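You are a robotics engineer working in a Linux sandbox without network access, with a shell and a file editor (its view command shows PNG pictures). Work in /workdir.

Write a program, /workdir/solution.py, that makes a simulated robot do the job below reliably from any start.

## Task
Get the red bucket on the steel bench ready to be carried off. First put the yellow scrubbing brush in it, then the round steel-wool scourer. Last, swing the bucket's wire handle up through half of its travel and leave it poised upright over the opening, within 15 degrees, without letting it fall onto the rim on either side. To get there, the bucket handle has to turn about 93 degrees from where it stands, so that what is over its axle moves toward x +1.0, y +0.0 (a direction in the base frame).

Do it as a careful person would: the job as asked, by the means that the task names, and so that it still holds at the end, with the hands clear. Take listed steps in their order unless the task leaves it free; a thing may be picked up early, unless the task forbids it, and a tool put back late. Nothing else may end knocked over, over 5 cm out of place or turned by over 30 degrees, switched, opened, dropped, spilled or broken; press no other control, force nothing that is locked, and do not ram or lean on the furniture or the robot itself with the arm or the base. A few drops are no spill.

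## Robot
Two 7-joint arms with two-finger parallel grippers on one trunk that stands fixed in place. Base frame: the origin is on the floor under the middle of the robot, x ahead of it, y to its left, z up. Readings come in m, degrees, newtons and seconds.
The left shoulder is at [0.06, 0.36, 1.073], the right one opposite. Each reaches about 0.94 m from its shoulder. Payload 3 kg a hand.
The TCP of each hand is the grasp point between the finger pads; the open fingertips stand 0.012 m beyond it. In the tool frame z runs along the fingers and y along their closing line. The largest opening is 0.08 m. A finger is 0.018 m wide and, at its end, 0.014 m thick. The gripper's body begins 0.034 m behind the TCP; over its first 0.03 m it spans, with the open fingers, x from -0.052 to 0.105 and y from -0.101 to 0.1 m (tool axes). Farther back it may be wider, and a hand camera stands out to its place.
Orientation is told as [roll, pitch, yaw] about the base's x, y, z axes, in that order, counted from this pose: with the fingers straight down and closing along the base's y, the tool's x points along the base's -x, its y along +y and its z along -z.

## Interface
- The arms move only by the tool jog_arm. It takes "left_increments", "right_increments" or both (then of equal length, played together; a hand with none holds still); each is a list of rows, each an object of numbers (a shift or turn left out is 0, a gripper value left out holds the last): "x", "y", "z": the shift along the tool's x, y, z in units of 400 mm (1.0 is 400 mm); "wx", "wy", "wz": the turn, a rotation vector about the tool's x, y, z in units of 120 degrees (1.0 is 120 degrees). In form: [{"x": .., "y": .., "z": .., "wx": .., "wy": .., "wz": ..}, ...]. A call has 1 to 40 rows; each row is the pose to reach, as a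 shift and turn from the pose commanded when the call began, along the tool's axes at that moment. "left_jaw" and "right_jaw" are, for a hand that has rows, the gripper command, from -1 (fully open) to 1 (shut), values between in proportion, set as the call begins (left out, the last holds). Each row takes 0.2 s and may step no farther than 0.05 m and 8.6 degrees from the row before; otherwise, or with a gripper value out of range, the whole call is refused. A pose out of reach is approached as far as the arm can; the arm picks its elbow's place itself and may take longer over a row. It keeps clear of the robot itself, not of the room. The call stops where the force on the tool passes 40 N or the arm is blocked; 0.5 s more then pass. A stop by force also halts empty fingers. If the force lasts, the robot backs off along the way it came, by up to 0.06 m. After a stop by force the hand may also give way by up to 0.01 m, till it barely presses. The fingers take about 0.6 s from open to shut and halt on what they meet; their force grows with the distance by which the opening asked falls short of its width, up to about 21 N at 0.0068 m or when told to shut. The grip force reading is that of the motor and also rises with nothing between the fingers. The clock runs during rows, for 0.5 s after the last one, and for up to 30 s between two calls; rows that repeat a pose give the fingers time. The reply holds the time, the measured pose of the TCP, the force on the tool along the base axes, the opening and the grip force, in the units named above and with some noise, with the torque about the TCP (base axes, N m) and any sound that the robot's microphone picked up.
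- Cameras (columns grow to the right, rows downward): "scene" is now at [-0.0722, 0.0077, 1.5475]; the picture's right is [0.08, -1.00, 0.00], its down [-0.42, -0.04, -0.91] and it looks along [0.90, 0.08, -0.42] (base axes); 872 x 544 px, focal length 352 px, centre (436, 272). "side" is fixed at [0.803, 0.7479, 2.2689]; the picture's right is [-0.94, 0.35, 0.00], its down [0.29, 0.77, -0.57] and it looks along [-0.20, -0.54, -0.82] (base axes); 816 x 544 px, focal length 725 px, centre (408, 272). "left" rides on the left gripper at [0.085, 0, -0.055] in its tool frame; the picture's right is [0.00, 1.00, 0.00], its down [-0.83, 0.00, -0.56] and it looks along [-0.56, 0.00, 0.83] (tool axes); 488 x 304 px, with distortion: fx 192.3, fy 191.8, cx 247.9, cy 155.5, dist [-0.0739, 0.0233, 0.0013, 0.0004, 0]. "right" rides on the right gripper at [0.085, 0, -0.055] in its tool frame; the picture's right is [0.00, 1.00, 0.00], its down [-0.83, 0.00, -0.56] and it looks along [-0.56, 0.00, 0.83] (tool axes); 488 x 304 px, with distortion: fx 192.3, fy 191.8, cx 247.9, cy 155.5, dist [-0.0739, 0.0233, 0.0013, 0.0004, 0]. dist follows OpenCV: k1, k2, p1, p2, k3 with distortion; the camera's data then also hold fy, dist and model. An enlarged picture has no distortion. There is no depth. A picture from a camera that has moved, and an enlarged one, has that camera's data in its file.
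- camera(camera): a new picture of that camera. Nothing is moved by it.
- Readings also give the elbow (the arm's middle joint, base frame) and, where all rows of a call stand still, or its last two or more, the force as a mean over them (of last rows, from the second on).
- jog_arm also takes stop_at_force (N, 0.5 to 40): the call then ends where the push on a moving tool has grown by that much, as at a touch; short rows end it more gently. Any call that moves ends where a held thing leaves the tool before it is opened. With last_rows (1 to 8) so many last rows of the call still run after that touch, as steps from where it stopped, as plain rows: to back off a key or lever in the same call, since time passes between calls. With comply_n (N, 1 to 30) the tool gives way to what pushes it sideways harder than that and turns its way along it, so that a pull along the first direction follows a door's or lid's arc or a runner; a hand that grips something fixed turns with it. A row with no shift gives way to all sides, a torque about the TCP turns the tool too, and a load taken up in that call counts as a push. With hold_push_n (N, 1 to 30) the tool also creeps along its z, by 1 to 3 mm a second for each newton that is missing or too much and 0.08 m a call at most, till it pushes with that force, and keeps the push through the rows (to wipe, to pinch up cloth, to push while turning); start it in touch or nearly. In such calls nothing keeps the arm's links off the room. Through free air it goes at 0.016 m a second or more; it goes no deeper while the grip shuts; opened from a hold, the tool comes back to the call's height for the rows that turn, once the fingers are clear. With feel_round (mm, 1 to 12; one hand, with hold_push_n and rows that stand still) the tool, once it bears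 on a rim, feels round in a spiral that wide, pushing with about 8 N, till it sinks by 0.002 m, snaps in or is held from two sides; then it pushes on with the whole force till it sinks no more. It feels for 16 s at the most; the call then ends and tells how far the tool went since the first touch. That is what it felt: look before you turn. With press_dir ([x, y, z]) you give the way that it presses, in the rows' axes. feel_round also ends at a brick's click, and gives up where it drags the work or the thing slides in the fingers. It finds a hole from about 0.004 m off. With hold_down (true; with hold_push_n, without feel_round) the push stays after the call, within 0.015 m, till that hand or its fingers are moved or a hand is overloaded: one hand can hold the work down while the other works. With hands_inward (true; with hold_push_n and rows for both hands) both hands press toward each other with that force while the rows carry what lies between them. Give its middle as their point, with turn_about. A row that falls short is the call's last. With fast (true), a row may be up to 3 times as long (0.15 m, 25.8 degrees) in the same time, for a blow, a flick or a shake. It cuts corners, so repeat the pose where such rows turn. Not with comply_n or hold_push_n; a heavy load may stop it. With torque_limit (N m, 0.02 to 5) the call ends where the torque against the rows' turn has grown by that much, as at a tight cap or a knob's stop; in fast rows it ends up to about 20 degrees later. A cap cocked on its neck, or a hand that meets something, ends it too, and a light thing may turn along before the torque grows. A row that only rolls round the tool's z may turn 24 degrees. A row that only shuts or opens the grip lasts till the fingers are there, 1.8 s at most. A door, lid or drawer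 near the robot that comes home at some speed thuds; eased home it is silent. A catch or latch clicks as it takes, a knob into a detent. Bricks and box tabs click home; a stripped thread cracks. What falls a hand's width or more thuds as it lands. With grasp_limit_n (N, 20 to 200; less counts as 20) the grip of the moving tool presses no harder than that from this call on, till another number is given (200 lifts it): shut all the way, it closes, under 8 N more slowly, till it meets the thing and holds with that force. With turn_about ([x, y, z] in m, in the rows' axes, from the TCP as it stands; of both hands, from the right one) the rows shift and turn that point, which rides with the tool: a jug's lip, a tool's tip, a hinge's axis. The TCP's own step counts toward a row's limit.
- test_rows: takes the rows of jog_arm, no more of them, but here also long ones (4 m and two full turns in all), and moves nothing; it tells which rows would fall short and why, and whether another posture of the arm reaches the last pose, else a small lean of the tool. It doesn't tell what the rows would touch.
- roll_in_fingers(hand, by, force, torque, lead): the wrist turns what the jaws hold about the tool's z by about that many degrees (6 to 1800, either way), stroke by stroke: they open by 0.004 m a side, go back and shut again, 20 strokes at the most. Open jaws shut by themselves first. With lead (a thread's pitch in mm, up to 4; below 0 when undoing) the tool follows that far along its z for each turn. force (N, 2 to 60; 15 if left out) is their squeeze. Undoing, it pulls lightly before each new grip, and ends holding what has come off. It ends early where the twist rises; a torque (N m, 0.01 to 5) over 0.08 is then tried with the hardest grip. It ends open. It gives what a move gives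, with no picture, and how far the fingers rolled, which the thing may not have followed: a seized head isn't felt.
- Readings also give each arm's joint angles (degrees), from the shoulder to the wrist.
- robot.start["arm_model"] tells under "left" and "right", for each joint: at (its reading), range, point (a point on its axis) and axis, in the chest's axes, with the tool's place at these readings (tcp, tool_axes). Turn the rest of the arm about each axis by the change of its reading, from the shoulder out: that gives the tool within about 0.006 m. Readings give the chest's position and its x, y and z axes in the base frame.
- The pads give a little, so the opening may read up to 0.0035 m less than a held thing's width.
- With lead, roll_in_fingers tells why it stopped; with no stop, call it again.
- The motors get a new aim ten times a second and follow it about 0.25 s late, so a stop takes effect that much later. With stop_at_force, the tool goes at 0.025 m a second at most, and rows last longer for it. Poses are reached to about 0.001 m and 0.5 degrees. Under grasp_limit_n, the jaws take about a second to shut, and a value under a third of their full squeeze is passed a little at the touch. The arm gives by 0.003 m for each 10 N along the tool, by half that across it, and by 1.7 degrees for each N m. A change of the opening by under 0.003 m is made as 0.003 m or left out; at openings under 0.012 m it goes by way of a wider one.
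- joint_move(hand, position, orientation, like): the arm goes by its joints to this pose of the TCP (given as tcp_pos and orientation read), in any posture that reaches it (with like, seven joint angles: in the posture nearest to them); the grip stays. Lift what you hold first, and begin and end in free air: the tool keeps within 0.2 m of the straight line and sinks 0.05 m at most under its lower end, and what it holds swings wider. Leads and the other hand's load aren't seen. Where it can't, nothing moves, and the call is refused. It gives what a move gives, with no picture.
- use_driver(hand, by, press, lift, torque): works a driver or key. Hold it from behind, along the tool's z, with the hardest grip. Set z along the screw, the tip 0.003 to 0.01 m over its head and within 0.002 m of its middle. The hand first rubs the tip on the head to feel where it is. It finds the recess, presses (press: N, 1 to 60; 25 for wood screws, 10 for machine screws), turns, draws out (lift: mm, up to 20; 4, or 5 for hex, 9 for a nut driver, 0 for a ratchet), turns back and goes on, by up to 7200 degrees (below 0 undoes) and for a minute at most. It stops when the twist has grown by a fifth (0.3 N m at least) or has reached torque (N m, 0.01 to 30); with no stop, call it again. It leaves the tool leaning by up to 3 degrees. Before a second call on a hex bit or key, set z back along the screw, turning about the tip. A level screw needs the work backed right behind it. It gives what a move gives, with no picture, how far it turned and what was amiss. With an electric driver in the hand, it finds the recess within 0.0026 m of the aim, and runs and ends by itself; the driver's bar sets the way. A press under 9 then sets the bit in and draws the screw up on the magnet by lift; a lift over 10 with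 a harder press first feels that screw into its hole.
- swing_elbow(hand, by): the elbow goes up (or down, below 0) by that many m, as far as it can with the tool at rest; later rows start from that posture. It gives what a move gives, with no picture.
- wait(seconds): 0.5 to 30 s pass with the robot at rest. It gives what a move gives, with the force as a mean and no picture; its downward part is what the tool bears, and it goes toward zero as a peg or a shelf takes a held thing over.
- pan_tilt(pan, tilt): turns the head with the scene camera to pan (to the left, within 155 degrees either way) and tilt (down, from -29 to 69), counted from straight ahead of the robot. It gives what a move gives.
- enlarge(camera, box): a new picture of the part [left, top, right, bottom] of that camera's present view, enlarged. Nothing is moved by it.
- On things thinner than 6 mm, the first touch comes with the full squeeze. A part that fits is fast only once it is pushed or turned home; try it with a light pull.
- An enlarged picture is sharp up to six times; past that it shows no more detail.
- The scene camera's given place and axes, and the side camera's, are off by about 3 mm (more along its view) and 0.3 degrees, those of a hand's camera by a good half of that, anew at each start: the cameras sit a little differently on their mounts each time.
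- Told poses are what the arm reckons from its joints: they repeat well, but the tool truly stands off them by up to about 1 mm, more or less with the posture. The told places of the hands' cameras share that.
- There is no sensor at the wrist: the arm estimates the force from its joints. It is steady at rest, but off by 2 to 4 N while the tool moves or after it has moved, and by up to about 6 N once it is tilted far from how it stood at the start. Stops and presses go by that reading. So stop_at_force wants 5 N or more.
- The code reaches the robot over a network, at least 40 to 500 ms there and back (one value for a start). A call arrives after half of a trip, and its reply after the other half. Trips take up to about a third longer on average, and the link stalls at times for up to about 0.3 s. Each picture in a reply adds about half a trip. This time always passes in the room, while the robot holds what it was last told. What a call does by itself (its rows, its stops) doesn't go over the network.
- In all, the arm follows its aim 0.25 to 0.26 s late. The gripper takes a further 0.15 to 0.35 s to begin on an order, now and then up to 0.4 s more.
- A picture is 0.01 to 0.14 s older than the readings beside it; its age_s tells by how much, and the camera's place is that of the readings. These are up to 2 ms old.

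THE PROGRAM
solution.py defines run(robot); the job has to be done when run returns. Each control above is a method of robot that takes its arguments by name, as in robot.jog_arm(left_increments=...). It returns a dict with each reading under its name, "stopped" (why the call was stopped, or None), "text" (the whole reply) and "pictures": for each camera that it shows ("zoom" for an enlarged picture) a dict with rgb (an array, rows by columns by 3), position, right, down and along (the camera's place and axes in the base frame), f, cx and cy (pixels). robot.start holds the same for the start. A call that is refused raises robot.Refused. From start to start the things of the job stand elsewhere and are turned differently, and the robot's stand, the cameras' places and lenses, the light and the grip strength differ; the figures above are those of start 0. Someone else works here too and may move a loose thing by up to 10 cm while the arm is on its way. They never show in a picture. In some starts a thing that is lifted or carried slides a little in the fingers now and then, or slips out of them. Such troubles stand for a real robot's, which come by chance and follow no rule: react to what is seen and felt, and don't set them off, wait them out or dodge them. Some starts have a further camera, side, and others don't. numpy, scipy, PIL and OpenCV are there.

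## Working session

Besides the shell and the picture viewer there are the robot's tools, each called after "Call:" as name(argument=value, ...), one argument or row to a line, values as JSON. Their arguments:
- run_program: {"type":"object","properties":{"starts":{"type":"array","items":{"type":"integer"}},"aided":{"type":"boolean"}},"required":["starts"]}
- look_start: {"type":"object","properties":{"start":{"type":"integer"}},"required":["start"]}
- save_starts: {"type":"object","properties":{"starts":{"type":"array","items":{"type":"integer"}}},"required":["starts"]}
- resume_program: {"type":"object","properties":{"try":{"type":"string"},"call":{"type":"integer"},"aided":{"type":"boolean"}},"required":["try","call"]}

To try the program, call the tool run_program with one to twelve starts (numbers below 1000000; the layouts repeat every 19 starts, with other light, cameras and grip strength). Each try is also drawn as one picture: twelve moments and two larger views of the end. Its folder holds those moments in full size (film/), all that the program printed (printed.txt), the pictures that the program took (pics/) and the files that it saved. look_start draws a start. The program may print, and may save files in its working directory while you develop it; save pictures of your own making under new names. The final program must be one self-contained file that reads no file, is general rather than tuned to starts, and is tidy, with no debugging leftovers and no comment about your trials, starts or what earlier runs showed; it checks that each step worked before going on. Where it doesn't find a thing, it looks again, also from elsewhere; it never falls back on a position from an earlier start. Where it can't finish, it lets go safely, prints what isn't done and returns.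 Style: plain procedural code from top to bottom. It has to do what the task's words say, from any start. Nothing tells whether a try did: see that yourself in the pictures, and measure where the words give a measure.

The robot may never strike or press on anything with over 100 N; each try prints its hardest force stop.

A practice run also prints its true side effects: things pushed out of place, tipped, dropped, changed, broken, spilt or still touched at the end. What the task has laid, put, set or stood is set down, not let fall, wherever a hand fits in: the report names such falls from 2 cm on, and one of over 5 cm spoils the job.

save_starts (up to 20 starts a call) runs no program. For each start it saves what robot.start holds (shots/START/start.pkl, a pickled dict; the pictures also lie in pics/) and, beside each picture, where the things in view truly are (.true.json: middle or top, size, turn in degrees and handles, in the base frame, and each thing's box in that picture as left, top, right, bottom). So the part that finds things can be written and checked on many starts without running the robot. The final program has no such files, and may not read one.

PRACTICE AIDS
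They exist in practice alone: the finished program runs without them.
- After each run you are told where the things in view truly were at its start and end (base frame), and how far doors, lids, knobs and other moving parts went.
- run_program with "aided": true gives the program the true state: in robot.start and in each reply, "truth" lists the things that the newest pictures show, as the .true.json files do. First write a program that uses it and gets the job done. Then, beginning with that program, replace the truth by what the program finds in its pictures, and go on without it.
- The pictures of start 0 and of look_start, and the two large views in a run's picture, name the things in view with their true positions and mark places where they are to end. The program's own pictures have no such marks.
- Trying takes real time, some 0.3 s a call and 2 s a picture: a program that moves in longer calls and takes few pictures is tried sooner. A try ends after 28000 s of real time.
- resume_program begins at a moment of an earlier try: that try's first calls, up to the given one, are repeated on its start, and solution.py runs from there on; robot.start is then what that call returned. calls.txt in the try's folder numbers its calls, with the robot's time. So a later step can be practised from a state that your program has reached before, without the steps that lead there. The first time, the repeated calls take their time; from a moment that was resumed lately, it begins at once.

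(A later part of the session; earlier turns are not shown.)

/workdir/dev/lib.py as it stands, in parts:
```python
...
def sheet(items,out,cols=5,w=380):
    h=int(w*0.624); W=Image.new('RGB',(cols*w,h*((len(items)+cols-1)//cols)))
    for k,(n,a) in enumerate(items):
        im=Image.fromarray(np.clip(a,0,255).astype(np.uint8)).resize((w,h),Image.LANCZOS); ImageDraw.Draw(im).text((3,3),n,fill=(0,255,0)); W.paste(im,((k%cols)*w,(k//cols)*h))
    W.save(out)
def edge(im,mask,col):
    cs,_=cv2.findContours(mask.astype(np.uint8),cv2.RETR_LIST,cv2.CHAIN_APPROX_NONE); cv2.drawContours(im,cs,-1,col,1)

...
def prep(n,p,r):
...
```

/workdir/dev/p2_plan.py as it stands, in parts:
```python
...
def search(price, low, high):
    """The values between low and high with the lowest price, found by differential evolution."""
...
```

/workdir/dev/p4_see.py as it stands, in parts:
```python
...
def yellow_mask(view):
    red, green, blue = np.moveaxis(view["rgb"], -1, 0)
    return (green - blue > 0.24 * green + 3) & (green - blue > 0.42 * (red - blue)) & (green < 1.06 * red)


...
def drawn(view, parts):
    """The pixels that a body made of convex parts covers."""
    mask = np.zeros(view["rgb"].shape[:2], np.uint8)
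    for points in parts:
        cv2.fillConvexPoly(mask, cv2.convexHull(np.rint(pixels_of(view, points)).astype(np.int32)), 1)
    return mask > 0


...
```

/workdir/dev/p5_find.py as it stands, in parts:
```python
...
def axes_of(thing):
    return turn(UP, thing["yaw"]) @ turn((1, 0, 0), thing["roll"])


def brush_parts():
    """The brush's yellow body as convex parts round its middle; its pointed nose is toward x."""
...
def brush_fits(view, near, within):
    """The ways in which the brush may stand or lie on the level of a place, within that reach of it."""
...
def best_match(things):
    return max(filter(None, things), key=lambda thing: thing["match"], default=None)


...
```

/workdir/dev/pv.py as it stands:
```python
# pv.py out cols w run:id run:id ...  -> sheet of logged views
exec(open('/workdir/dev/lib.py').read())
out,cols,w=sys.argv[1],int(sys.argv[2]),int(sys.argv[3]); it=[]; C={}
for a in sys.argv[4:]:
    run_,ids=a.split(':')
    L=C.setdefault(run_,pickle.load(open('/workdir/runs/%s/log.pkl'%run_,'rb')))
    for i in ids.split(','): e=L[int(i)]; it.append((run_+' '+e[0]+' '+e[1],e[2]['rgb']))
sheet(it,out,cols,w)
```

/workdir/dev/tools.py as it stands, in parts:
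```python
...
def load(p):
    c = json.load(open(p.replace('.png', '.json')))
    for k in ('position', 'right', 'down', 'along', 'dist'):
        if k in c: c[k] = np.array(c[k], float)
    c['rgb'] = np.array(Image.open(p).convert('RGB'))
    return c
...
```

```bash
cd /workdir; cat dev/p2_plan.py dev/p3_move.py dev/z_log.py
```

```text
# ---------------------------------------------------------------- planning

def bail_direction(bucket, angle):
    """From the pivot toward the grip; the angle counts from upright toward the handle's resting side."""
    angle = np.asarray(angle, float)[..., None]
    return np.sin(angle) * level(bucket["facing"]) + np.cos(angle) * UP


def grip_point(bucket, angle):
    return bucket["foot"] + PIVOT_HEIGHT * UP + BAIL_RADIUS * bail_direction(bucket, angle)


def gaps(centres, radii, bucket, with_bail):
    """The distance of each ball from the bench top, and from the bucket."""
    offset = centres - bucket["foot"]
    out, z = np.hypot(offset[..., 0], offset[..., 1]), offset[..., 2]
    wall_z = np.clip(z, 0, RIM_HEIGHT - 0.007)
    wall = np.hypot(out - 0.102 - 0.108 * wall_z, z - wall_z) - 0.002
    lip = np.hypot(out - RIM_RADIUS + 0.005, z - RIM_HEIGHT + 0.006) - 0.007
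    nearest = np.minimum(wall, lip)
    if with_bail:
        offset = offset - PIVOT_HEIGHT * UP
        across = offset @ bail_direction(bucket, bucket["bail"] + np.pi / 2)
        within = np.sqrt(np.maximum((offset ** 2).sum(-1) - across ** 2, 0))
        nearest = np.minimum(nearest, np.hypot(within - BAIL_RADIUS, across) - GRIP_RADIUS)
    return z - radii, nearest - radii


def faults(arm, q, tool_balls, bucket, margin, with_bail=True):
    """By how much each posture comes too near the bucket, the bench or a joint's end.

    The fingers, which have to go close to things, get less margin than the rest.
    """
    centres, radii = arm_balls(arm, q, tool_balls)
    bench, pail = gaps(centres, radii, bucket, with_bail)
    links = len(radii) - len(tool_balls)
    margins = np.full(len(radii), margin)
    margins[-FINGER_BALLS:] = 0.004
    room = np.minimum(q - arm["limits"][:, 0], arm["limits"][:, 1] - q).min(1)
    return (np.maximum(margins - pail, 0).max(1)
            + np.maximum(0.7 * margins - bench, 0).max(1)
            + np.maximum(0.8 * CLUTTER_HEIGHT - bench[:, :links].min(1), 0)
            + 0.05 * np.maximum(np.radians(6) - room, 0)
            + 0.05 * np.maximum(np.radians(40) - q[:, 3], 0))


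def follow(arm, positions, axes, q, order):
    """Postures along tracks (track, pose, ...) walked in this order from q, and the worst misses."""
    postures, worst = np.zeros(positions.shape[:2] + (7,)), 0
    for k in order:
        q, miss = solve(arm, positions[:, k], axes[:, k], q, 2)
        postures[:, k], worst = q, np.maximum(worst, miss)
    return postures, np.maximum(worst - 0.001, 0)


def search(price, low, high):
    """The values between low and high with the lowest price, found by differential evolution."""
    random = np.random.default_rng(0)
    values = random.uniform(low, high, (1200, len(low)))
    values = values[np.argsort(price(values))[:60]]
    prices = price(values)
    for _ in range(120):
        leaders = values[random.choice(np.argsort(prices)[:12], len(values))]
        step = leaders - values + random.permutation(values) - random.permutation(values)
        step *= random.uniform(0.3, 0.9, (len(values), 1)) * (random.random(values.shape) < 0.9)
        varied = np.clip(values + step, low, high)
        new_prices = price(varied)
        better = new_prices < prices
        values[better], prices[better] = varied[better], new_prices[better]
    return values[[np.argmin(prices)]]


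def best_track(job, hand, shape, low, high, tool_balls, margin, with_bail=True):
    """The cheapest clear track of a family.

    shape(values) gives the positions, axes and price of one track for each row of values.
    The elbow's swivel is searched along with them.
    """
    arm, now = job["arms"][hand], posture_of(job, hand)

    def judge(values):
        positions, axes, price = shape(values[:, :-1])
        count, length = positions.shape[:2]
        q = postures_for(arm, positions[:, -1], axes[:, -1], values[:, -1])
        q, miss = follow(arm, positions, axes, q, range(length - 1, -1, -1))
        fault = faults(arm, q.reshape(-1, 7), tool_balls, job["bucket"], margin, with_bail).reshape(count, length)
        fault = fault.max(1) + miss + 0.2 * fault.mean(1)
        wrist_turn = np.abs(q[:, 0] - now)[:, [4, 6]].sum(1)
        return price + 0.02 * values[:, -1] ** 2 + 0.003 * wrist_turn + 20 * fault, fault, positions, axes, q

    best = search(lambda values: judge(values)[0], low + [-0.6], high + [0.6])
    track = dict(zip(("price", "fault", "positions", "axes", "q"), (x[0] for x in judge(best))))
    return dict(track, hand=hand)


def from_shoulder(job, hand, point):
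    return point - job["arms"][hand]["point"][0]


def heading_to(job, hand, point):
    x, y, _ = from_shoulder(job, hand, point)
    return np.arctan2(y, x)


def hang_of(balls, axes):
    """How far the lowest of these tool balls hangs below the TCP, for each attitude."""
    return (balls[:, 3] - axes[..., 2, :] @ balls[:, :3].T).max(-1)


def out_of_sight(positions, axes, targets, bucket):
    """How badly the hand's camera, at each of these poses, would fail to show its target."""
    camera = positions + axes @ CAMERA_PLACE
    right, down, along = (unit(targets - camera)[:, None] @ axes @ CAMERA_AXES.T)[:, 0].T
    sight_line = np.linspace(camera, targets, 24)[:-3]
    return (np.maximum(np.abs(np.arctan2(down, along) + 0.15) - 0.25, 0) + np.maximum(np.abs(right) - 0.5, 0)
            + 10 * np.maximum(0.025 - gaps(sight_line, 0, bucket, False)[1].min(0), 0))


def plan_look(job, hand, target):
    """A pose from which the hand's camera looks down on a target."""
    bucket, heading, tool_balls = job["bucket"], heading_to(job, hand, target), hand_balls(JAW_SPAN)

    def shape(values):
        yaw, ahead, aside, along, across, height = values.T
        axes = attitude(heading, ahead, aside, yaw)
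        camera = target + along[:, None] * level(heading) + across[:, None] * level(heading + np.pi / 2)
        camera[:, 2] = bucket["foot"][2] + height
        positions = camera - axes @ CAMERA_PLACE
        lowest = positions[:, 2] - bucket["foot"][2] - hang_of(tool_balls, axes)
        price = (out_of_sight(positions, axes, target, bucket) + np.hypot(along, across) + 0.1 * height
                 + 5 * np.maximum(RIM_HEIGHT + 0.06 - lowest, 0))
        return positions[:, None], axes[:, None], price

    low, high = [-np.pi, -0.5, -0.5, -0.2, -0.15, 0.42], [np.pi, 0.9, 0.5, 0.03, 0.15, 0.62]
    return best_track(job, hand, shape, low, high, tool_balls, 0.03)


def plan_grasp(job, hand, grasp, blocked):
    """A track from above the bucket's height down to a grasp; its last three poses run straight.

    Attitudes in which the hand was blocked before are avoided.
    """
    bucket, heading = job["bucket"], heading_to(job, hand, grasp["point"])
    tool_balls = hand_balls(grasp["opening"])
    upper = np.r_[np.linspace(1, 0, 7), 0, 0]
    straight = np.r_[np.ones(7), 0.5, 0]
    aside_price = 2.0 if grasp["bar"] is None else 0.25

    def shape(values):
        yaw, ahead, aside, slant, slide, top_along, top_across, top_ahead, top_aside = values.T[..., None]
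        if grasp["bar"] is not None:
            yaw = grasp["bar"] + np.pi * (yaw < 0)
        final = attitude(yaw, ahead, aside)[:, 0]
        lean = attitude(heading, top_ahead * upper, top_aside * upper) @ attitude(heading, 0, 0).T
        axes = lean @ final[:, None]
        point = grasp["point"] + slide * level(yaw[:, 0])
        near = point + STANDOFF * unit((1 - slant) * UP - slant * final[:, :, 2])
        load, sizes = (grasp["balls"][:, :3] - point[:, None]) @ final, grasp["balls"][:, 3]
        load_hang = (sizes - (load @ axes[:, 0, 2, :, None])[..., 0]).max(1)
        top = point + top_along * level(heading) + top_across * level(heading + np.pi / 2)
        top[:, 2] = bucket["foot"][2] + RIM_HEIGHT + 0.03 + np.maximum(hang_of(tool_balls, axes[:, 0]), load_hang)
        positions = (point[:, None] + straight[:, None] * (near - point)[:, None]
                     + upper[:, None] * (top - near)[:, None])
        price = (0.1 * ahead ** 2 + aside_price * aside ** 2 + 0.003 * (1 - slant) + 5 * np.abs(slide)
                 + 0.02 * (top_ahead ** 2 + top_aside ** 2) + 0.5 * (top_along ** 2 + top_across ** 2))[:, 0]
        body_height = point[:, 2] - bucket["foot"][2] - hang_of(tool_balls[:-FINGER_BALLS], final)
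        price += 0.5 * np.maximum(CLUTTER_HEIGHT - body_height, 0)
        price += 0.3 * out_of_sight(top, axes[:, 0], point, bucket)
        for other in blocked:
            price += 0.3 * np.maximum(0.9 - Rot.from_matrix(other.T @ final).magnitude(), 0)
        carried = load[:, None] @ axes.transpose(0, 1, 3, 2) + positions[:, :, None]
        load_gap = gaps(carried, sizes, bucket, True)[1].min(2)
        return positions, axes, price + 10 * np.maximum(0.015 - load_gap[:, :-3], 0).max(1)

    low = [-np.pi, -0.8, -0.55, 0, -0.007, -0.22, -0.15, -0.3, -0.4]
    high = [np.pi, 0.8, 0.55, 1, 0.007, 0.05, 0.15, 0.6, 0.4]
    return best_track(job, hand, shape, low, high, tool_balls, 0.013)


def plan_lowering(job, hand, load):
    """A track from over the rim to as deep in the bucket as the arm and its load have room.

    It ends beside the ridge of what already lies there, so that the load is not left balanced on it.
    """
    bucket = job["bucket"]
    heading = heading_to(job, hand, bucket["foot"])
    tool_balls = np.vstack([load, hand_balls(0.06)])
    part = np.linspace(0, 1, 10)

    def shape(values):
        along, across, height, ahead, aside, yaw, top_along, top_across, top_ahead, bend = values.T[..., None]
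        eased = part + bend * part * (1 - part)
        axes = attitude(heading, top_ahead + (ahead - top_ahead) * eased, aside, yaw)
        top = RIM_HEIGHT + 0.03 + hang_of(tool_balls, axes[:, :1])
        positions = (bucket["foot"] + (top + (height - top) * part)[..., None] * UP
                     + (top_along + (along - top_along) * part)[..., None] * level(heading)
                     + (top_across + (across - top_across) * part)[..., None] * level(heading + np.pi / 2))
        ends = load[:, :3] @ axes[:, -1].transpose(0, 2, 1) + positions[:, -1:] - bucket["foot"]
        outside = np.maximum(np.hypot(ends[..., 0], ends[..., 1]) + load[:, 3] - 0.1, 0).max(1)
        middle = ends.mean(1)
        beside = np.linalg.norm(middle[:, None, :2] - job["ridge"][:, :2], axis=2).min(1, initial=0.025)
        price = middle[:, 2] + 2 * outside + 3 * (0.025 - beside)
        price += 0.02 * (ahead ** 2 + aside ** 2 + top_ahead ** 2)[:, 0]
        return positions, axes, price

    low = [-0.08, -0.06, 0.03, -0.3, -0.45, -np.pi, -0.14, -0.05, -0.1, -0.8]
    high = [0.06, 0.06, 0.3, 0.8, 0.45, np.pi, 0.03, 0.05, 1.1, 0.8]
    return best_track(job, hand, shape, low, high, tool_balls, 0.012)


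def plan_swing(job, hand):
    """A track that brings a finger under the grip and carries the grip up to upright on its pad.

    Its first three poses come up to the grip, its last two draw the fingers off it.
    """
    bucket = job["bucket"]
    part = np.r_[0, 0, np.linspace(0, 1, 13), 1, 1]
    angle = bucket["bail"] * (1 - part)
    back = np.r_[0.11, 0.05, np.interp(np.abs(angle[2:-2]), np.radians([45, 65]), [0, 0.003]), 0.002, 0.05]
    slack = SWING_OPENING / 2 - GRIP_RADIUS - np.r_[0.006, 0.006, 0.006, np.zeros(12), 0.015, 0.025]
    travel = bail_direction(bucket, angle - np.sign(bucket["bail"]) * np.pi / 2)

    def shape(values):
        flip, first, last, first_skew, last_skew = values.T[..., None]
        side = np.where(flip < 0, -1, 1)
        off_radial = first + (last - first) * part ** 2
        skew = first_skew + (last_skew - first_skew) * part
        axes = attitude(bucket["facing"] + side * np.pi / 2, skew, side * (angle + off_radial))
        lifting = axes[..., 1] * np.sign((axes[..., 1] * travel).sum(-1, keepdims=True))
        positions = grip_point(bucket, angle) - back[:, None] * axes[..., 2] + slack[:, None] * lifting
        price = 0.2 * (first + 0.45) ** 2 + 0.05 * last ** 2 + 0.1 * first_skew ** 2 + 0.03 * last_skew ** 2
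        return positions, axes, price[:, 0]

    low, high = [-1, -0.7, 0.0, -0.3, -0.45], [1, 0.8, 0.85, 0.3, 0.45]
    return best_track(job, hand, shape, low, high, hand_balls(SWING_OPENING), 0.012, with_bail=False)


# ---------------------------------------------------------------- moving

def open_jaws(job, hand, opening):
    jaw = 1 - 2 * opening / JAW_SPAN
    job["reading"] = job["robot"].jog_arm(**{hand + "_increments": [{}] * 5, hand + "_jaw": jaw})


def shut_jaws(job, hand):
    """Shut the jaws, with the arm giving way where that would press a thing onto the bench."""
    job["reading"] = job["robot"].jog_arm(**{hand + "_increments": [{}] * 6, hand + "_jaw": 1.0}, comply_n=15)


def glide(job, hand, positions, axes, step=0.025, guard=None):
    """Move the tool through these poses, stopping at a push of guard newtons. Tells whether it got to the last."""
    poses = []
    here, facing = pose_of(job, hand)
    for position, attitude_there in zip(positions, axes):
        spin = Rot.from_matrix(facing.T @ attitude_there).as_rotvec()
        count = int(max(np.linalg.norm(position - here), 0.2 * np.linalg.norm(spin)) / step) + 1
        for part in np.arange(1, count + 1) / count:
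            poses.append((here + part * (position - here), facing @ Rot.from_rotvec(part * spin).as_matrix()))
        here, facing = position, attitude_there
    options = {"stop_at_force": guard} if guard else {}
    for first in range(0, len(poses), 40):
        here, facing = pose_of(job, hand)
        rows = []
        for position, attitude_there in poses[first:first + 40]:
            shift = (position - here) @ facing / 0.4
            spin = Rot.from_matrix(facing.T @ attitude_there).as_rotvec(degrees=True) / 120
            rows.append(dict(zip(("x", "y", "z", "wx", "wy", "wz"), np.r_[shift, spin].tolist())))
        job["reading"] = job["robot"].jog_arm(**{hand + "_increments": rows}, **options)
        if job["reading"]["stopped"]:
            break
    return np.linalg.norm(pose_of(job, hand)[0] - positions[-1]) < 0.007


def hop(job, hand, q, splits=3):
    """Move by the joints, in shorter moves where a long one is refused. Tells whether the arm got there."""
    position, axes = (x[0] for x in tool_pose(job["arms"][hand], q[None]))
    with warnings.catch_warnings():
        warnings.simplefilter("ignore")
        angles = Rot.from_matrix(axes @ FINGERS_DOWN).as_euler("xyz", degrees=True)
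    try:
        job["reading"] = job["robot"].joint_move(hand=hand, position=position.tolist(),
                                                 orientation=angles.tolist(), like=np.degrees(q).tolist())
    except job["robot"].Refused:
        half_way = (posture_of(job, hand) + q) / 2
        return splits > 0 and hop(job, hand, half_way, splits - 1) and hop(job, hand, q, splits - 1)
    return not job["reading"]["stopped"] and np.linalg.norm(pose_of(job, hand)[0] - position) < 0.015


def travel(job, hand, goal, load=NO_BALLS):
    """Go to a posture through free air, by way of a higher one where the direct way is too low."""
    arm, start, bucket = job["arms"][hand], posture_of(job, hand), job["bucket"]
    tool_balls = np.vstack([load, hand_balls(JAW_SPAN)])
    part = np.linspace(0, 1, 12)[:, None]

    def price(bends):
        via = ((start + goal) / 2 + bends)[:, None]
        q = np.concatenate([start + part * (via - start), via + part * (goal - via)], 1)
        centres, radii = arm_balls(arm, q.reshape(-1, 7), tool_balls)
        bench, pail = (gap.reshape(q.shape[:2] + (-1,)) for gap in gaps(centres, radii, bucket, True))
        lowest, nearest = bench[..., -len(tool_balls):].min(2), pail.min(2)
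        too_low = np.minimum(lowest[:, [0, -1]].min(1) - 0.01, TRAVEL_HEIGHT) - lowest.min(1)
        too_near = np.minimum(nearest[:, [0, -1]].min(1) - 0.002, 0.03) - nearest.min(1)
        beyond = np.maximum(arm["limits"][:, 0] + 0.05 - via, via - arm["limits"][:, 1] + 0.05).max((1, 2))
        return np.linalg.norm(bends, axis=1) + 100 * np.maximum([too_low, too_near, beyond], 0).sum(0)

    if np.abs(goal - start).max() < 0.05:
        return True
    bend = np.zeros((1, 7))
    if bucket is not None and price(bend)[0] > 0:
        bend = search(price, [-0.5] * 7, [0.5] * 7)
    via = (start + goal) / 2 + bend[0]
    if bend.any() or np.abs(goal - start).max() > 1.5:
        return hop(job, hand, via) and hop(job, hand, goal)
    return hop(job, hand, goal)


def retreat(job, track):
    """Go back along a track to its first pose, from wherever on it the hand is."""
    nearest = np.argmin(np.linalg.norm(track["positions"] - pose_of(job, track["hand"])[0], axis=1))
    back = np.arange(max(nearest - 1, 0), -1, -1)
    glide(job, track["hand"], track["positions"][back], track["axes"][back])


def park(job, hands=HANDS):
    for hand in hands:
        travel(job, hand, PARKED)


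def other_than(hand):
    return "right" if hand == "left" else "left"




# ======== development wrapper (not part of the final program)
import pickle, time as _time, traceback
_LOG = []; _OUT = []; _JOB = {}; _DEPTH = [0]; _TRUTH = {}
def _fmt(x):
    if isinstance(x, dict):
        if 'rgb' in x: return '<view %s>' % x.get('id')
        if 'robot' in x: return ''
        return '{' + ', '.join('%s %s' % (k, _fmt(v)) for k, v in x.items() if k not in ('positions', 'axes', 'q', 'load', 'balls')) + '}'
    if isinstance(x, np.ndarray): return str(np.round(x, 4).tolist()) if x.size <= 7 else '<%s>' % (x.shape,)
    if isinstance(x, (list, tuple)): return '(' + ', '.join(_fmt(v) for v in x) + ')'
    if isinstance(x, (float, np.floating)): return '%.4f' % x
    return str(x)
def _say(*a): _OUT.append('  ' * _DEPTH[0] + ' '.join(str(x) for x in a))
def _wrap(name, head=False):
    f = globals()[name]
    def g(*a, **k):
        if head: _say(name + '...', *[_fmt(x) for x in a if isinstance(x, str)]); _DEPTH[0] += 1
        try: r = f(*a, **k)
        finally:
            if head: _DEPTH[0] -= 1
        if name in ('look', 'look_closer'):
            r['id'] = len(_LOG) - 1
        else: _say(name, *([] if head else [_fmt(x) for x in a if not (isinstance(x, dict) and 'foot' in x)]), '->', _fmt(r))
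        return r
    globals()[name] = g
for _n in ('look', 'look_closer', 'recognise', 'fit_bucket', 'spot_bucket', 'fit_handle', 'plan_grasp', 'plan_lowering', 'plan_swing', 'plan_look'): _wrap(_n)
for _n in ('stow', 'pick_up', 'approach', 'lower_into_bucket', 'find_on_bench', 'find_in_bucket', 'raise_handle', 'check_handle', 'survey_bucket', 'put_back'): _wrap(_n, True)
class _Robot:
    def __init__(s, robot): s.r = robot; s.start = robot.start; s.Refused = robot.Refused; s.last = robot.start; s.n = 0
    def __getattr__(s, name):
        def call(**k):
            s.n += 1
            try: r = getattr(s.r, name)(**k)
            except s.Refused as e:
                _say('!! REFUSED', name, e); raise
            if r.get('truth'):
                for t in r['truth']:
                    if t['name'] not in ('scrubbing brush', 'steel scourer', 'bucket', 'bucket handle'): continue
                    o = _TRUTH.get(t['name'])
                    if not o or any(o.get(q) != t.get(q) for q in ('centre', 'tilt', 'now')): _say('   TRUTH', t['name'], t['centre'], t.get('yaw'), t.get('tilt'), t.get('now', ''))
                    _TRUTH[t['name']] = t
            if name in ('camera', 'enlarge'):
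                cam = k['camera']; pic = r['pictures'][cam if name == 'camera' else 'zoom']
                _LOG.append(('%d %s' % (len(_LOG), name), cam, pic, dict(_TRUTH), {a: b for a, b in s.last.items() if a not in ('pictures', 'truth', 'arm_model')}))
            else:
                s.last = r; hand = k.get('hand') or ('left' if 'left_increments' in k else 'right')
                rows = k.get(hand + '_increments')
                heard = [l for l in r['text'].split('\n') if l.startswith('heard')]
                if hand + '_tcp_pos' in r: _say('#%d t%.0f' % (s.n, r['time_s']), name, hand, len(rows) if rows else '', r[hand + '_tcp_pos'], 'F', r[hand + '_ft_force'], 'w', r[hand + '_width'], ('!! ' + str(r['stopped'])) if r['stopped'] else '', heard or '')
            return r
        return call
_run = run
def run(robot):
    t0 = _time.time()
    try: _run(_Robot(robot))
    except Exception:
        _say(traceback.format_exc()); raise
    finally:
        _say('real time', _time.time() - t0)
        open('out.txt', 'w').write('\n'.join(_OUT) + '\n'); pickle.dump(_LOG, open('log.pkl', 'wb'))
```

```bash
cd /workdir; cut -c1-220 runs/013_start40/out.txt | head -90; python dev/pv.py viz/a.png 3 560 013_start40:19,22,23 013_start47:19,31,33 013_start44:21,22,23
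```

```text
   TRUTH scrubbing brush [0.716, -0.194, 0.897] -158.0 0 
   TRUTH bucket [0.755, 0.099, 0.987] -90.0 0 
   TRUTH steel scourer [0.657, 0.252, 0.872] -53.0 0 
   TRUTH bucket handle [0.622, 0.099, 1.093] None None 93.0
#1 t2 joint_move left  [0.4615, 0.5059, 1.3542] F [0.8, -1.0, -0.8] w 0.08  
#2 t4 joint_move right  [0.4616, -0.5065, 1.3535] F [-0.9, -0.2, 0.5] w 0.08  
survey_bucket...
  spot_bucket <view 0> -> [0.7541, 0.1023, 0.8561]
  fit_bucket (<view 1>, <view 2>, <view 3>) [0.7541, 0.1023, 0.8561] -> [0.7517, 0.1011, 0.8606]
  fit_bucket (<view 0>) [0.7517, 0.1011, 0.8606] -> [0.7486, 0.1017, 0.8606]
  fit_bucket (<view 1>) [0.7517, 0.1011, 0.8606] -> [0.7487, 0.1021, 0.8599]
  fit_handle <view 1> [0.7487, 0.1021, 0.8599] <(240,)> <(97,)> -> {facing 3.1472, bail 1.6181}
survey_bucket -> True
stow... the brush
  find_on_bench... the brush
    fit_bucket (<view 4>) [0.7486, 0.1017, 0.8606] -> [0.7488, 0.1018, 0.8606]
    recognise the brush (<view 5>, <view 6>, <view 7>) [0.7517, 0.1011, 0.8606] 0.7500 0.3000 -> {middle [0.7079, -0.189, 0.903], yaw 3.5189, roll 0.0000, match 0.9126}
  find_on_bench -> {middle [0.7079, -0.189, 0.903], yaw 3.5189, roll 0.0000, match 0.9126}
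  pick_up... the brush
    plan_grasp  right {point [0.7117, -0.1875, 0.936], bar 3.5189, opening 0.0520} () -> {price 0.0007, fault 0.0000, hand right}
    #11 t18 jog_arm right 5 [0.4616, -0.5063, 1.3537] F [-1.1, -0.1, 0.5] w 0.0519  
    #12 t20 joint_move right  [0.7128, -0.1911, 1.2302] F [-1.2, 0.8, -0.8] w 0.0519  
    fit_bucket (<view 8>) [0.7486, 0.1017, 0.8606] -> [0.7481, 0.1018, 0.8606]
    approach... the brush
      recognise the brush (<view 9>) [0.7079, -0.189, 0.8606] 0.1600 0.3000 -> {middle [0.7136, -0.1913, 0.902], yaw 3.5343, roll 0.0000, match 0.8485}
      #15 t32 jog_arm right 12 [0.7165, -0.1902, 0.9965] F [-0.4, 1.0, -0.3] w 0.0519  
      recognise the brush (<view 10>) [0.7133, -0.1915, 0.8606] 0.1600 0.3000 -> {middle [0.7126, -0.1915, 0.9013], yaw 3.5267, roll 0.0000, match 0.8595}
      #17 t37 jog_arm right 4 [0.717, -0.1898, 0.9361] F [-0.7, 0.1, 0.1] w 0.0519  
      recognise the brush (<view 11>) [0.7121, -0.1917, 0.8606] 0.1600 0.1800 -> {middle [0.7124, -0.1913, 0.9003], yaw 3.5291, roll 0.0000, match 0.8250}
    approach -> ({middle [0.7121, -0.1917, 0.903], yaw 3.5267, roll 0.0000, match 0.8595}, True)
       TRUTH scrubbing brush [0.715, -0.191, 0.897] -158.0 0 
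    #19 t41 jog_arm right 6 [0.7165, -0.1896, 0.9362] F [-0.5, -0.3, 0.0] w 0.0255  
       TRUTH scrubbing brush [0.715, -0.196, 1.192] -158.0 1 
    #20 t45 jog_arm right 16 [0.7163, -0.1946, 1.231] F [-0.8, 0.0, -3.2] w 0.0255  
  pick_up -> {price 0.0007, fault 0.0000, hand right, opening 0.0520}
  >>>> mode 1
     TRUTH scrubbing brush [0.727, -0.226, 1.11] -158.0 58 
  #21 t47 jog_arm right 8 [0.7168, -0.1939, 1.1311] F [-2.3, 2.1, -2.4] w 0.0255  
  >>>> STAGED DROP
     TRUTH scrubbing brush [0.858, -0.121, 0.881] -59.0 106 
  #22 t50 jog_arm right 5 [0.7169, -0.194, 1.131] F [-2.3, 2.2, -1.1] w 0.08  ['heard: thud']
  #23 t52 wait right  [0.7169, -0.194, 1.131] F [-2.3, 2.2, -1.1] w 0.08  
  #24 t54 jog_arm right 6 [0.7169, -0.194, 1.131] F [-2.3, 2.2, -1.1] w 0.0  
  #25 t57 jog_arm right 8 [0.7154, -0.1945, 1.2314] F [-1.1, 0.5, -0.5] w 0.0  
  lower_into_bucket...
    plan_lowering  right <(31, 4)> -> {price 0.1091, fault 0.0000, hand right}
    #26 t68 joint_move right  [0.7287, -0.0652, 1.2432] F [-0.1, -0.3, 0.1] w 0.0  
    #27 t71 joint_move right  [0.7126, 0.0686, 1.2514] F [0.3, 0.5, 0.0] w 0.0  
  lower_into_bucket -> False
  #28 t73 jog_arm right 5 [0.7127, 0.0684, 1.2514] F [0.3, 0.5, 0.0] w 0.08  
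  find_in_bucket... the brush right
    plan_look  right [0.7517, 0.1011, 0.8606] -> {price 0.0420, fault 0.0000, hand right}
    #29 t75 joint_move right  [0.7, 0.0531, 1.2087] F [-0.1, 0.9, 0.5] w 0.08  
    fit_bucket (<view 12>) [0.7517, 0.1011, 0.8606] -> [0.7597, 0.1042, 0.8606]
    recognise the brush (<view 13>) [0.757, 0.1032, 0.8646] 0.0900 0.2500 -> None
    recognise the brush (<view 13>) [0.757, 0.1032, 0.9006] 0.0900 0.2500 -> None
    recognise the brush (<view 13>) [0.757, 0.1032, 0.9456] 0.0900 0.2500 -> None
  find_in_bucket -> None
  find_on_bench... the brush
    #32 t78 joint_move right  [0.666, -0.2911, 1.3228] F [0.0, 1.6, -0.5] w 0.08  
    #33 t81 joint_move right  [0.4619, -0.5064, 1.354] F [-0.8, 1.3, -2.5] w 0.08  
    fit_bucket (<view 14>) [0.7486, 0.1017, 0.8606] -> [0.7486, 0.1017, 0.8606]
    recognise the brush (<view 15>, <view 16>, <view 17>) [0.757, 0.1032, 0.8606] 0.7500 0.3000 -> {middle [0.8527, -0.1185, 0.8861], yaw 5.3175, roll 1.8500, match 0.7804}
  find_on_bench -> {middle [0.8527, -0.1185, 0.8861], yaw 5.3175, roll 1.8500, match 0.7804}
  pick_up... the brush
    plan_grasp  right {point [0.8663, -0.1043, 0.9062], bar 5.3175, opening 0.0640} () -> {price 0.0628, fault 0.0000, hand right}
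    #38 t91 jog_arm right 5 [0.4622, -0.5063, 1.3539] F [-0.7, 1.2, -2.5] w 0.0641  
    #39 t94 joint_move right  [0.8526, -0.137, 1.204] F [0.0, 0.6, -0.5] w 0.0641  
    fit_bucket (<view 18>) [0.7486, 0.1017, 0.8606] -> [0.7483, 0.102, 0.8606]
    approach... the brush
      recognise the brush (<view 19>) [0.8527, -0.1185, 0.8606] 0.1600 0.3000 -> {middle [0.8585, -0.1231, 0.886], yaw 5.2776, roll 1.8500, match 0.5209}
    approach -> ({middle [0.8585, -0.1231, 0.886], yaw 5.2776, roll 1.8500, match 0.5209}, False)
    #42 t97 jog_arm right 1 [0.8535, -0.1369, 1.2051] F [-0.6, 0.4, -0.7] w 0.0641  
    plan_grasp  right {point [0.8726, -0.1095, 0.9061], bar 5.2776, opening 0.0640} () -> {price 0.0575, fault 0.0000, hand right}
    #43 t102 jog_arm right 5 [0.8536, -0.1372, 1.2051] F [-0.4, 0.3, -0.8] w 0.0641  
    fit_bucket (<view 20>) [0.7486, 0.1017, 0.8606] -> [0.7482, 0.1018, 0.8606]
    approach... the brush
      recognise the brush (<view 21>) [0.8585, -0.1231, 0.8606] 0.1600 0.3000 -> {middle [0.8585, -0.123, 0.8859], yaw 5.2704, roll 1.8500, match 0.5182}
      #46 t114 jog_arm right 12 [0.8581, -0.1185, 0.9635] F [0.5, -0.7, -0.7] w 0.0641  
      recognise the brush (<view 22>) [0.8585, -0.1231, 0.8606] 0.1600 0.3000 -> {middle [0.8597, -0.1273, 0.8846], yaw 5.2621, roll 1.8500, match 0.5425}
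      #48 t119 jog_arm right 4 [0.8732, -0.1121, 0.9053] F [0.0, -0.4, 0.8] w 0.0641  
      recognise the brush (<view 23>) [0.8595, -0.1269, 0.8606] 0.1600 0.1800 -> None
    approach -> (None, False)
    #50 t123 jog_arm right 16 [0.8454, -0.1393, 1.2071] F [0.8, -0.5, -0.7] w 0.0641  
  pick_up -> None
  find_on_bench... the brush
    #51 t127 joint_move right  [0.462, -0.5065, 1.3535] F [-0.2, 0.7, -0.5] w 0.0641  
    fit_bucket (<view 24>) [0.7486, 0.1017, 0.8606] -> [0.7485, 0.1018, 0.8606]
    recognise the brush (<view 25>, <view 26>, <view 27>) [0.757, 0.1032, 0.8606] 0.7500 0.3000 -> {middle [0.8529, -0.1187, 0.8861], yaw 5.3191, roll 1.8500, match 0.7565}
  find_on_bench -> {middle [0.8529, -0.1187, 0.8861], yaw 5.3191, roll 1.8500, match 0.7565}
```

View /workdir/viz/a.png

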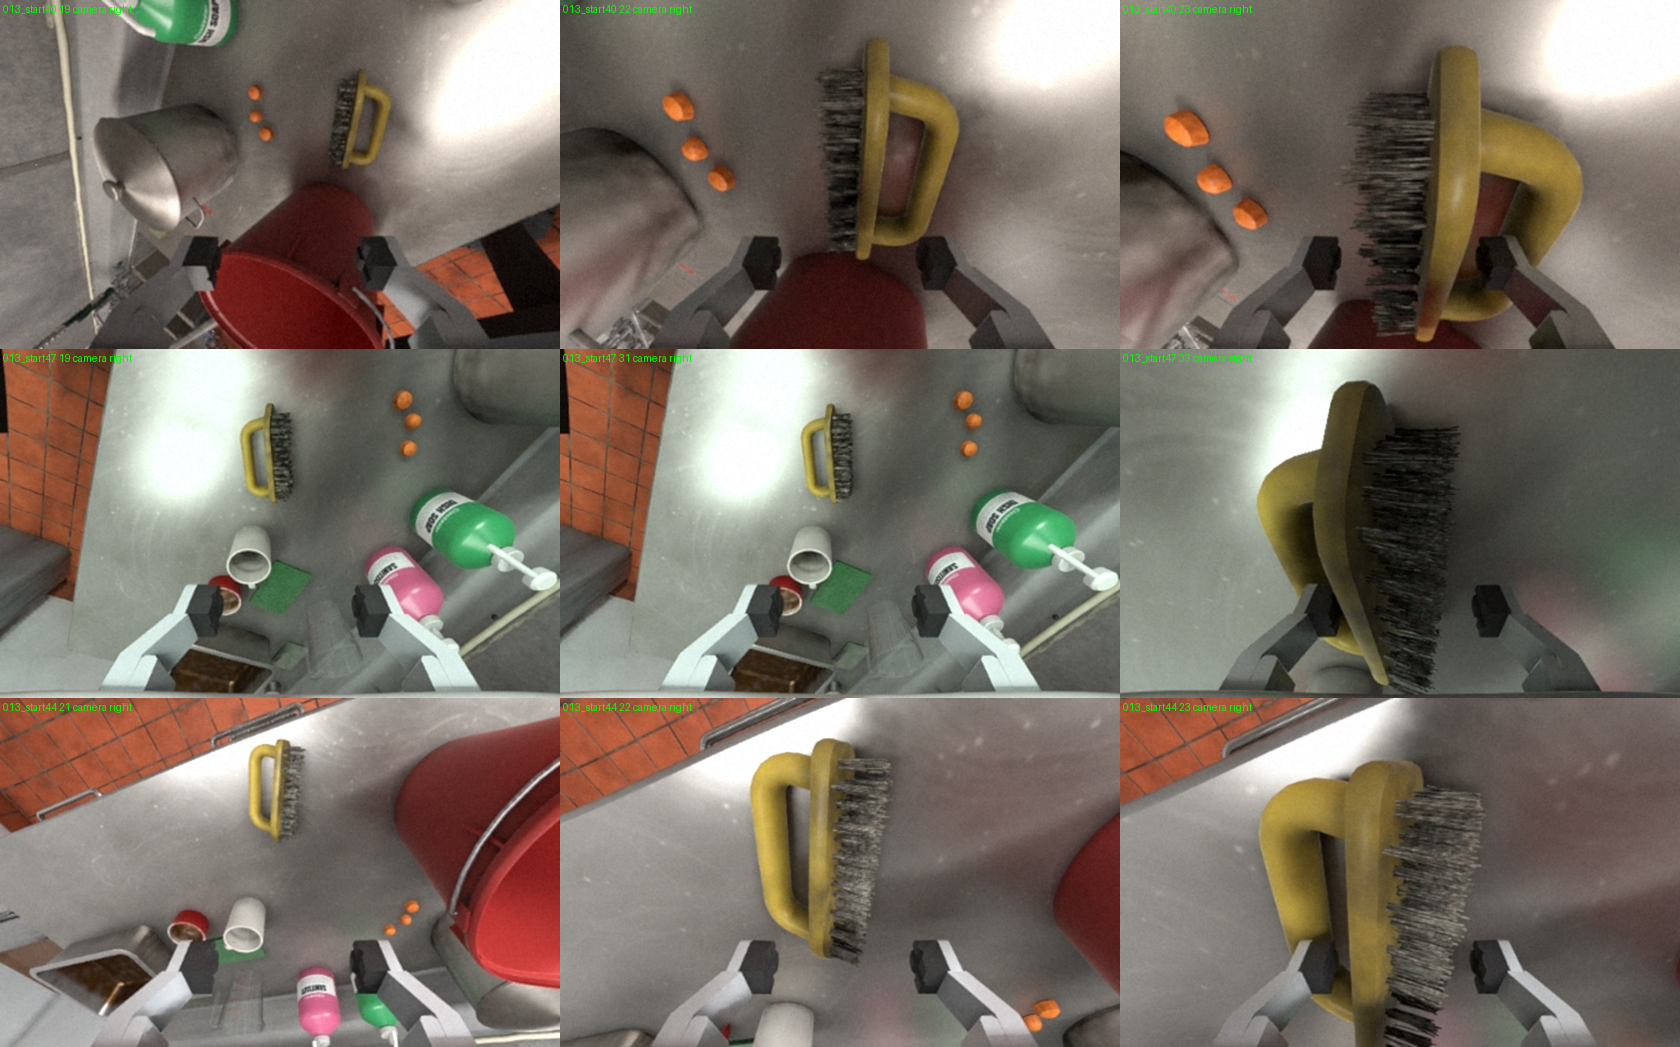

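```bash
cd /workdir; cat > dev/t_lie.py <<'E'
exec(open('/workdir/dev/lib.py').read())
it=[]
for run_,ids in (('013_start40',(19,22,23)),('013_start47',(19,31,33)),('013_start44',(21,22,23))):
    L=pickle.load(open('/workdir/runs/%s/log.pkl'%run_,'rb'))
    for i in ids:
        tag,cam,pic,T,r=L[i]; v=prep(tag+' '+cam,pic,r); t=T['scrubbing brush']
        im=pic['rgb'].copy(); im=cv2.resize(im,None,fx=1,fy=1)
        m=yellow_mask(v); edge(im,m,(0,255,255))
        fits=brush_fits(v,np.r_[t['centre'][:2],0.855],0.16); b=best_match(fits)
        print(run_,i,t,b)
        if b:
            edge(im,drawn(v,[p@axes_of(b).T+b['middle'] for p in brush_parts()]),(255,0,255))
        it.append((run_+' '+tag,im))
sheet(it,'/workdir/viz/a.png',3,600)
E
python dev/t_lie.py
```

```text
013_start40 19 {'name': 'scrubbing brush', 'centre': [0.858, -0.121, 0.881], 'size': [0.163, 0.063, 0.084], 'yaw': -59.0, 'tilt': 106, 'foot_top_z': [0.834, 0.928], 'handles': [[0.826, -0.129, 0.871]]} {'middle': array([ 0.8578, -0.1216,  0.8805]), 'yaw': np.float64(5.273517009473087), 'roll': 1.85, 'match': np.float64(0.5577307751764775)}
013_start40 22 {'name': 'scrubbing brush', 'centre': [0.858, -0.121, 0.881], 'size': [0.163, 0.063, 0.084], 'yaw': -59.0, 'tilt': 106, 'foot_top_z': [0.834, 0.928], 'handles': [[0.826, -0.129, 0.871]]} {'middle': array([ 0.8575, -0.1225,  0.8797]), 'yaw': np.float64(5.266720436220493), 'roll': 1.85, 'match': np.float64(0.7013491605893563)}
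013_start40 23 {'name': 'scrubbing brush', 'centre': [0.858, -0.121, 0.881], 'size': [0.163, 0.063, 0.084], 'yaw': -59.0, 'tilt': 106, 'foot_top_z': [0.834, 0.928], 'handles': [[0.826, -0.129, 0.871]]} {'middle': array([ 0.8777, -0.1538,  0.8807]), 'yaw': np.float64(5.3679978788541085), 'roll': 1.85, 'match': np.float64(0.07809472376238866)}
013_start47 19 {'name': 'scrubbing brush', 'centre': [0.725, -0.218, 0.881], 'size': [0.163, 0.063, 0.084], 'yaw': 122.0, 'tilt': 106, 'foot_top_z': [0.834, 0.928], 'handles': [[0.703, -0.242, 0.871]]} {'middle': array([ 0.7142, -0.2206,  0.8967]), 'yaw': np.float64(5.27776442560976), 'roll': 0.0, 'match': np.float64(0.19494873395350487)}
013_start47 31 {'name': 'scrubbing brush', 'centre': [0.725, -0.218, 0.881], 'size': [0.163, 0.063, 0.084], 'yaw': 122.0, 'tilt': 106, 'foot_top_z': [0.834, 0.928], 'handles': [[0.703, -0.242, 0.871]]} {'middle': array([ 0.7292, -0.2169,  0.8806]), 'yaw': np.float64(2.1134567618774756), 'roll': -1.85, 'match': np.float64(0.3644412791599293)}
013_start47 33 {'name': 'scrubbing brush', 'centre': [0.725, -0.218, 0.881], 'size': [0.163, 0.063, 0.084], 'yaw': 122.0, 'tilt': 106, 'foot_top_z': [0.834, 0.928], 'handles': [[0.703, -0.242, 0.871]]} None
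013_start44 21 {'name': 'scrubbing brush', 'centre': [0.696, -0.2, 0.881], 'size': [0.163, 0.063, 0.084], 'yaw': -21.0, 'tilt': 106, 'foot_top_z': [0.834, 0.928], 'handles': [[0.677, -0.227, 0.871]]} {'middle': array([ 0.7004, -0.1989,  0.8809]), 'yaw': np.float64(-0.394439982840152), 'roll': 1.85, 'match': np.float64(0.44496040096471323)}
013_start44 22 {'name': 'scrubbing brush', 'centre': [0.696, -0.2, 0.881], 'size': [0.163, 0.063, 0.084], 'yaw': -21.0, 'tilt': 106, 'foot_top_z': [0.834, 0.928], 'handles': [[0.677, -0.227, 0.871]]} {'middle': array([ 0.6993, -0.2005,  0.8809]), 'yaw': np.float64(-0.42148151361998953), 'roll': 1.85, 'match': np.float64(0.5151258488045122)}
013_start44 23 {'name': 'scrubbing brush', 'centre': [0.696, -0.2, 0.881], 'size': [0.163, 0.063, 0.084], 'yaw': -21.0, 'tilt': 106, 'foot_top_z': [0.834, 0.928], 'handles': [[0.677, -0.227, 0.871]]} {'middle': array([ 0.6827, -0.216 ,  0.8975]), 'yaw': np.float64(5.499775857966676), 'roll': 0.0, 'match': np.float64(0.19242973691910747)}
```

View /workdir/viz/a.png

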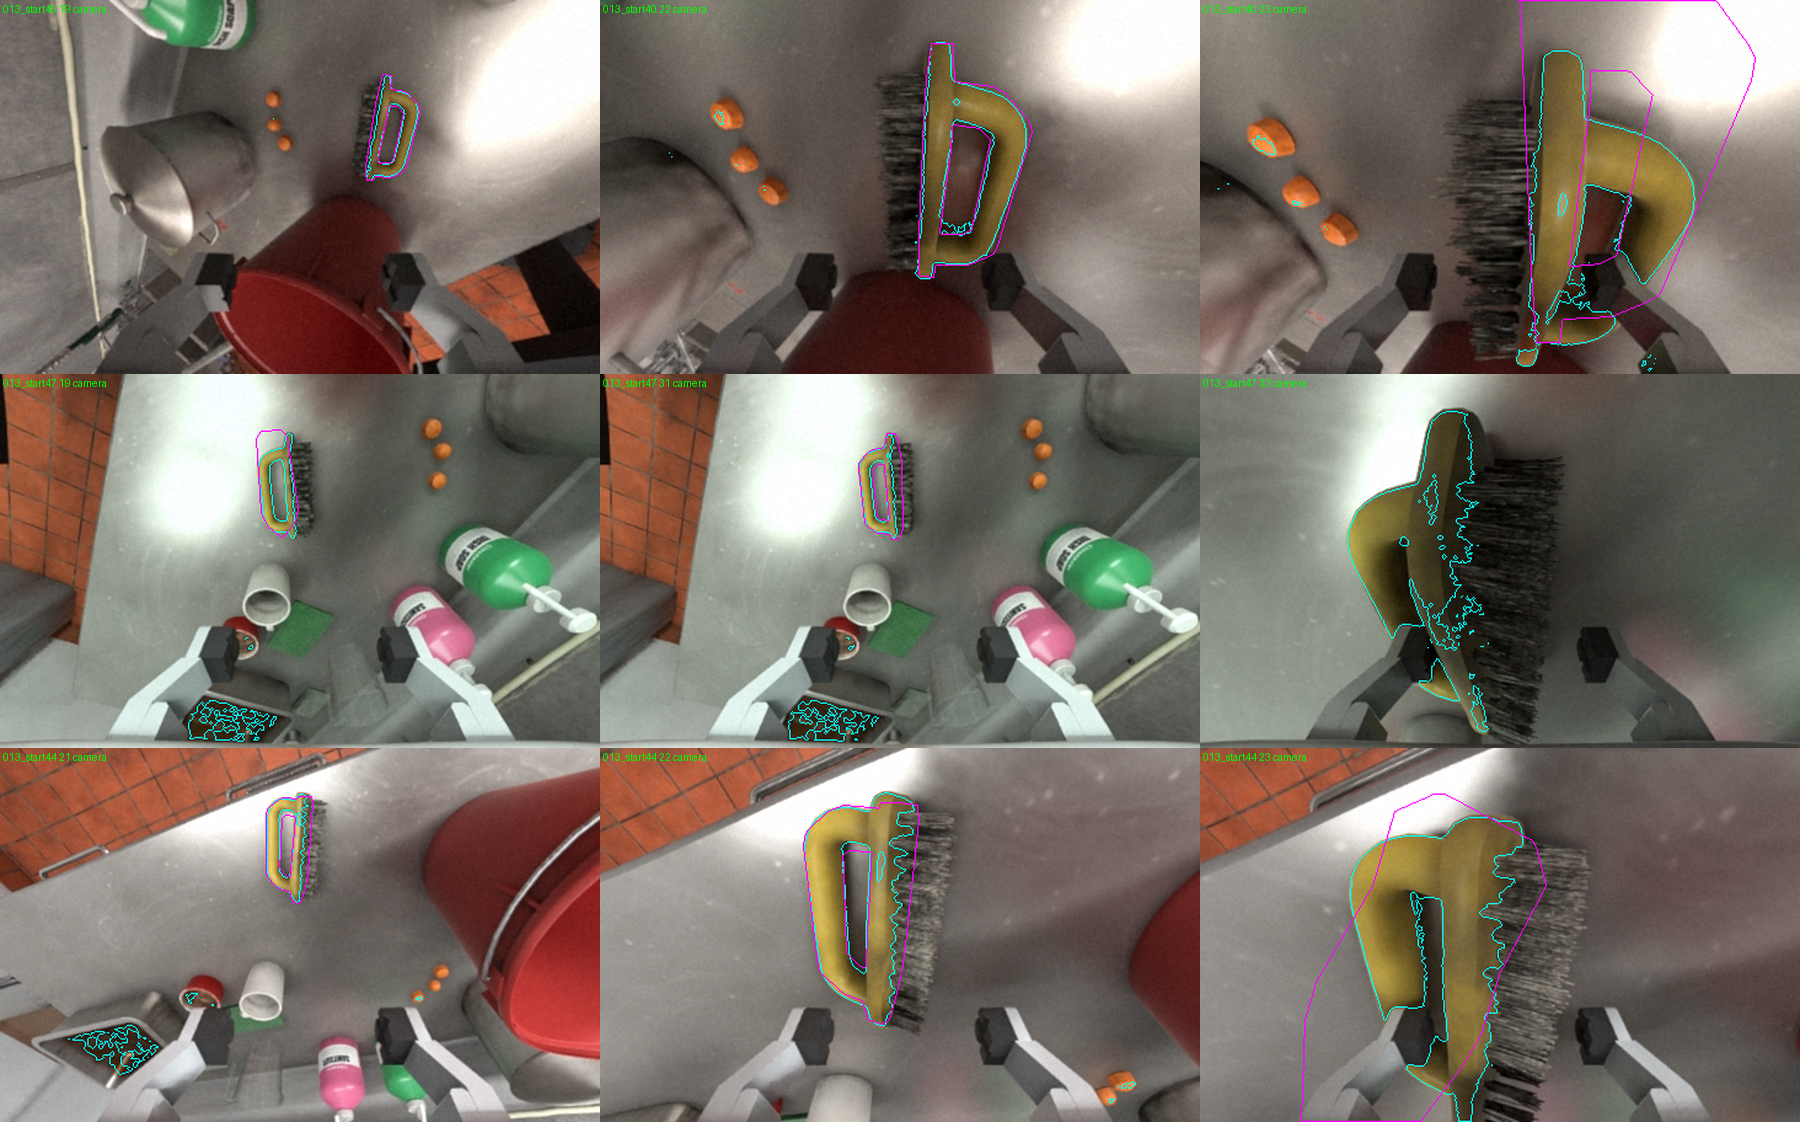

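```bash
cd /workdir; cp -r dev /tmp/dev_bak2; mkdir -p dev/bak2; cp dev/p[1-6]*.py dev/bak2/
cat > dev/mkset.py <<'E'
exec(open('/workdir/dev/lib.py').read())
out=[]
for d in sorted(glob.glob('/workdir/runs/01[13]_*/log.pkl')):
    run_=d.split('/')[-2]; L=pickle.load(open(d,'rb'))
    txt=open(d.replace('log.pkl','out.txt')).read().split('\n')
    stage=None
    for l in txt:
        if 'approach... the brush' in l: stage=0
        elif 'approach ->' in l: stage=None
        m=re.search(r'recognise the brush \((.*?)\) \[(.*?)\] ([\d.]+) ([\d.]+)',l)
        if m:
            ids=[int(x) for x in re.findall(r'<view (\d+)>',m.group(1))]; near=np.array(eval('['+m.group(2)+']')); within=float(m.group(3))
            if stage is not None: stage+=1
            if within<0.1: continue
            for i in ids:
                tag,cam,pic,T,r=L[i]; t=T.get('scrubbing brush')
                if not t or t['centre'][2]>0.91 or t['centre'][2]<0.8: continue
                out.append(dict(run=run_,id=i,cam=cam,pic=pic,t=t,r=r,near=near,within=within,stage=stage,bucket=T['bucket']['centre']))
print(len(out),sum(o['t']['tilt']>60 for o in out))
pickle.dump(out,open('/tmp/brushset.pkl','wb'))
import collections; print(collections.Counter((o['t']['tilt'],o['stage']) for o in out))
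E
python dev/mkset.py; nproc
```

```text
454 321
Counter({(106, None): 126, (106, 1): 120, (0, None): 63, (106, 2): 44, (106, 3): 31, (0, 1): 26, (0, 2): 23, (0, 3): 21})
2
```

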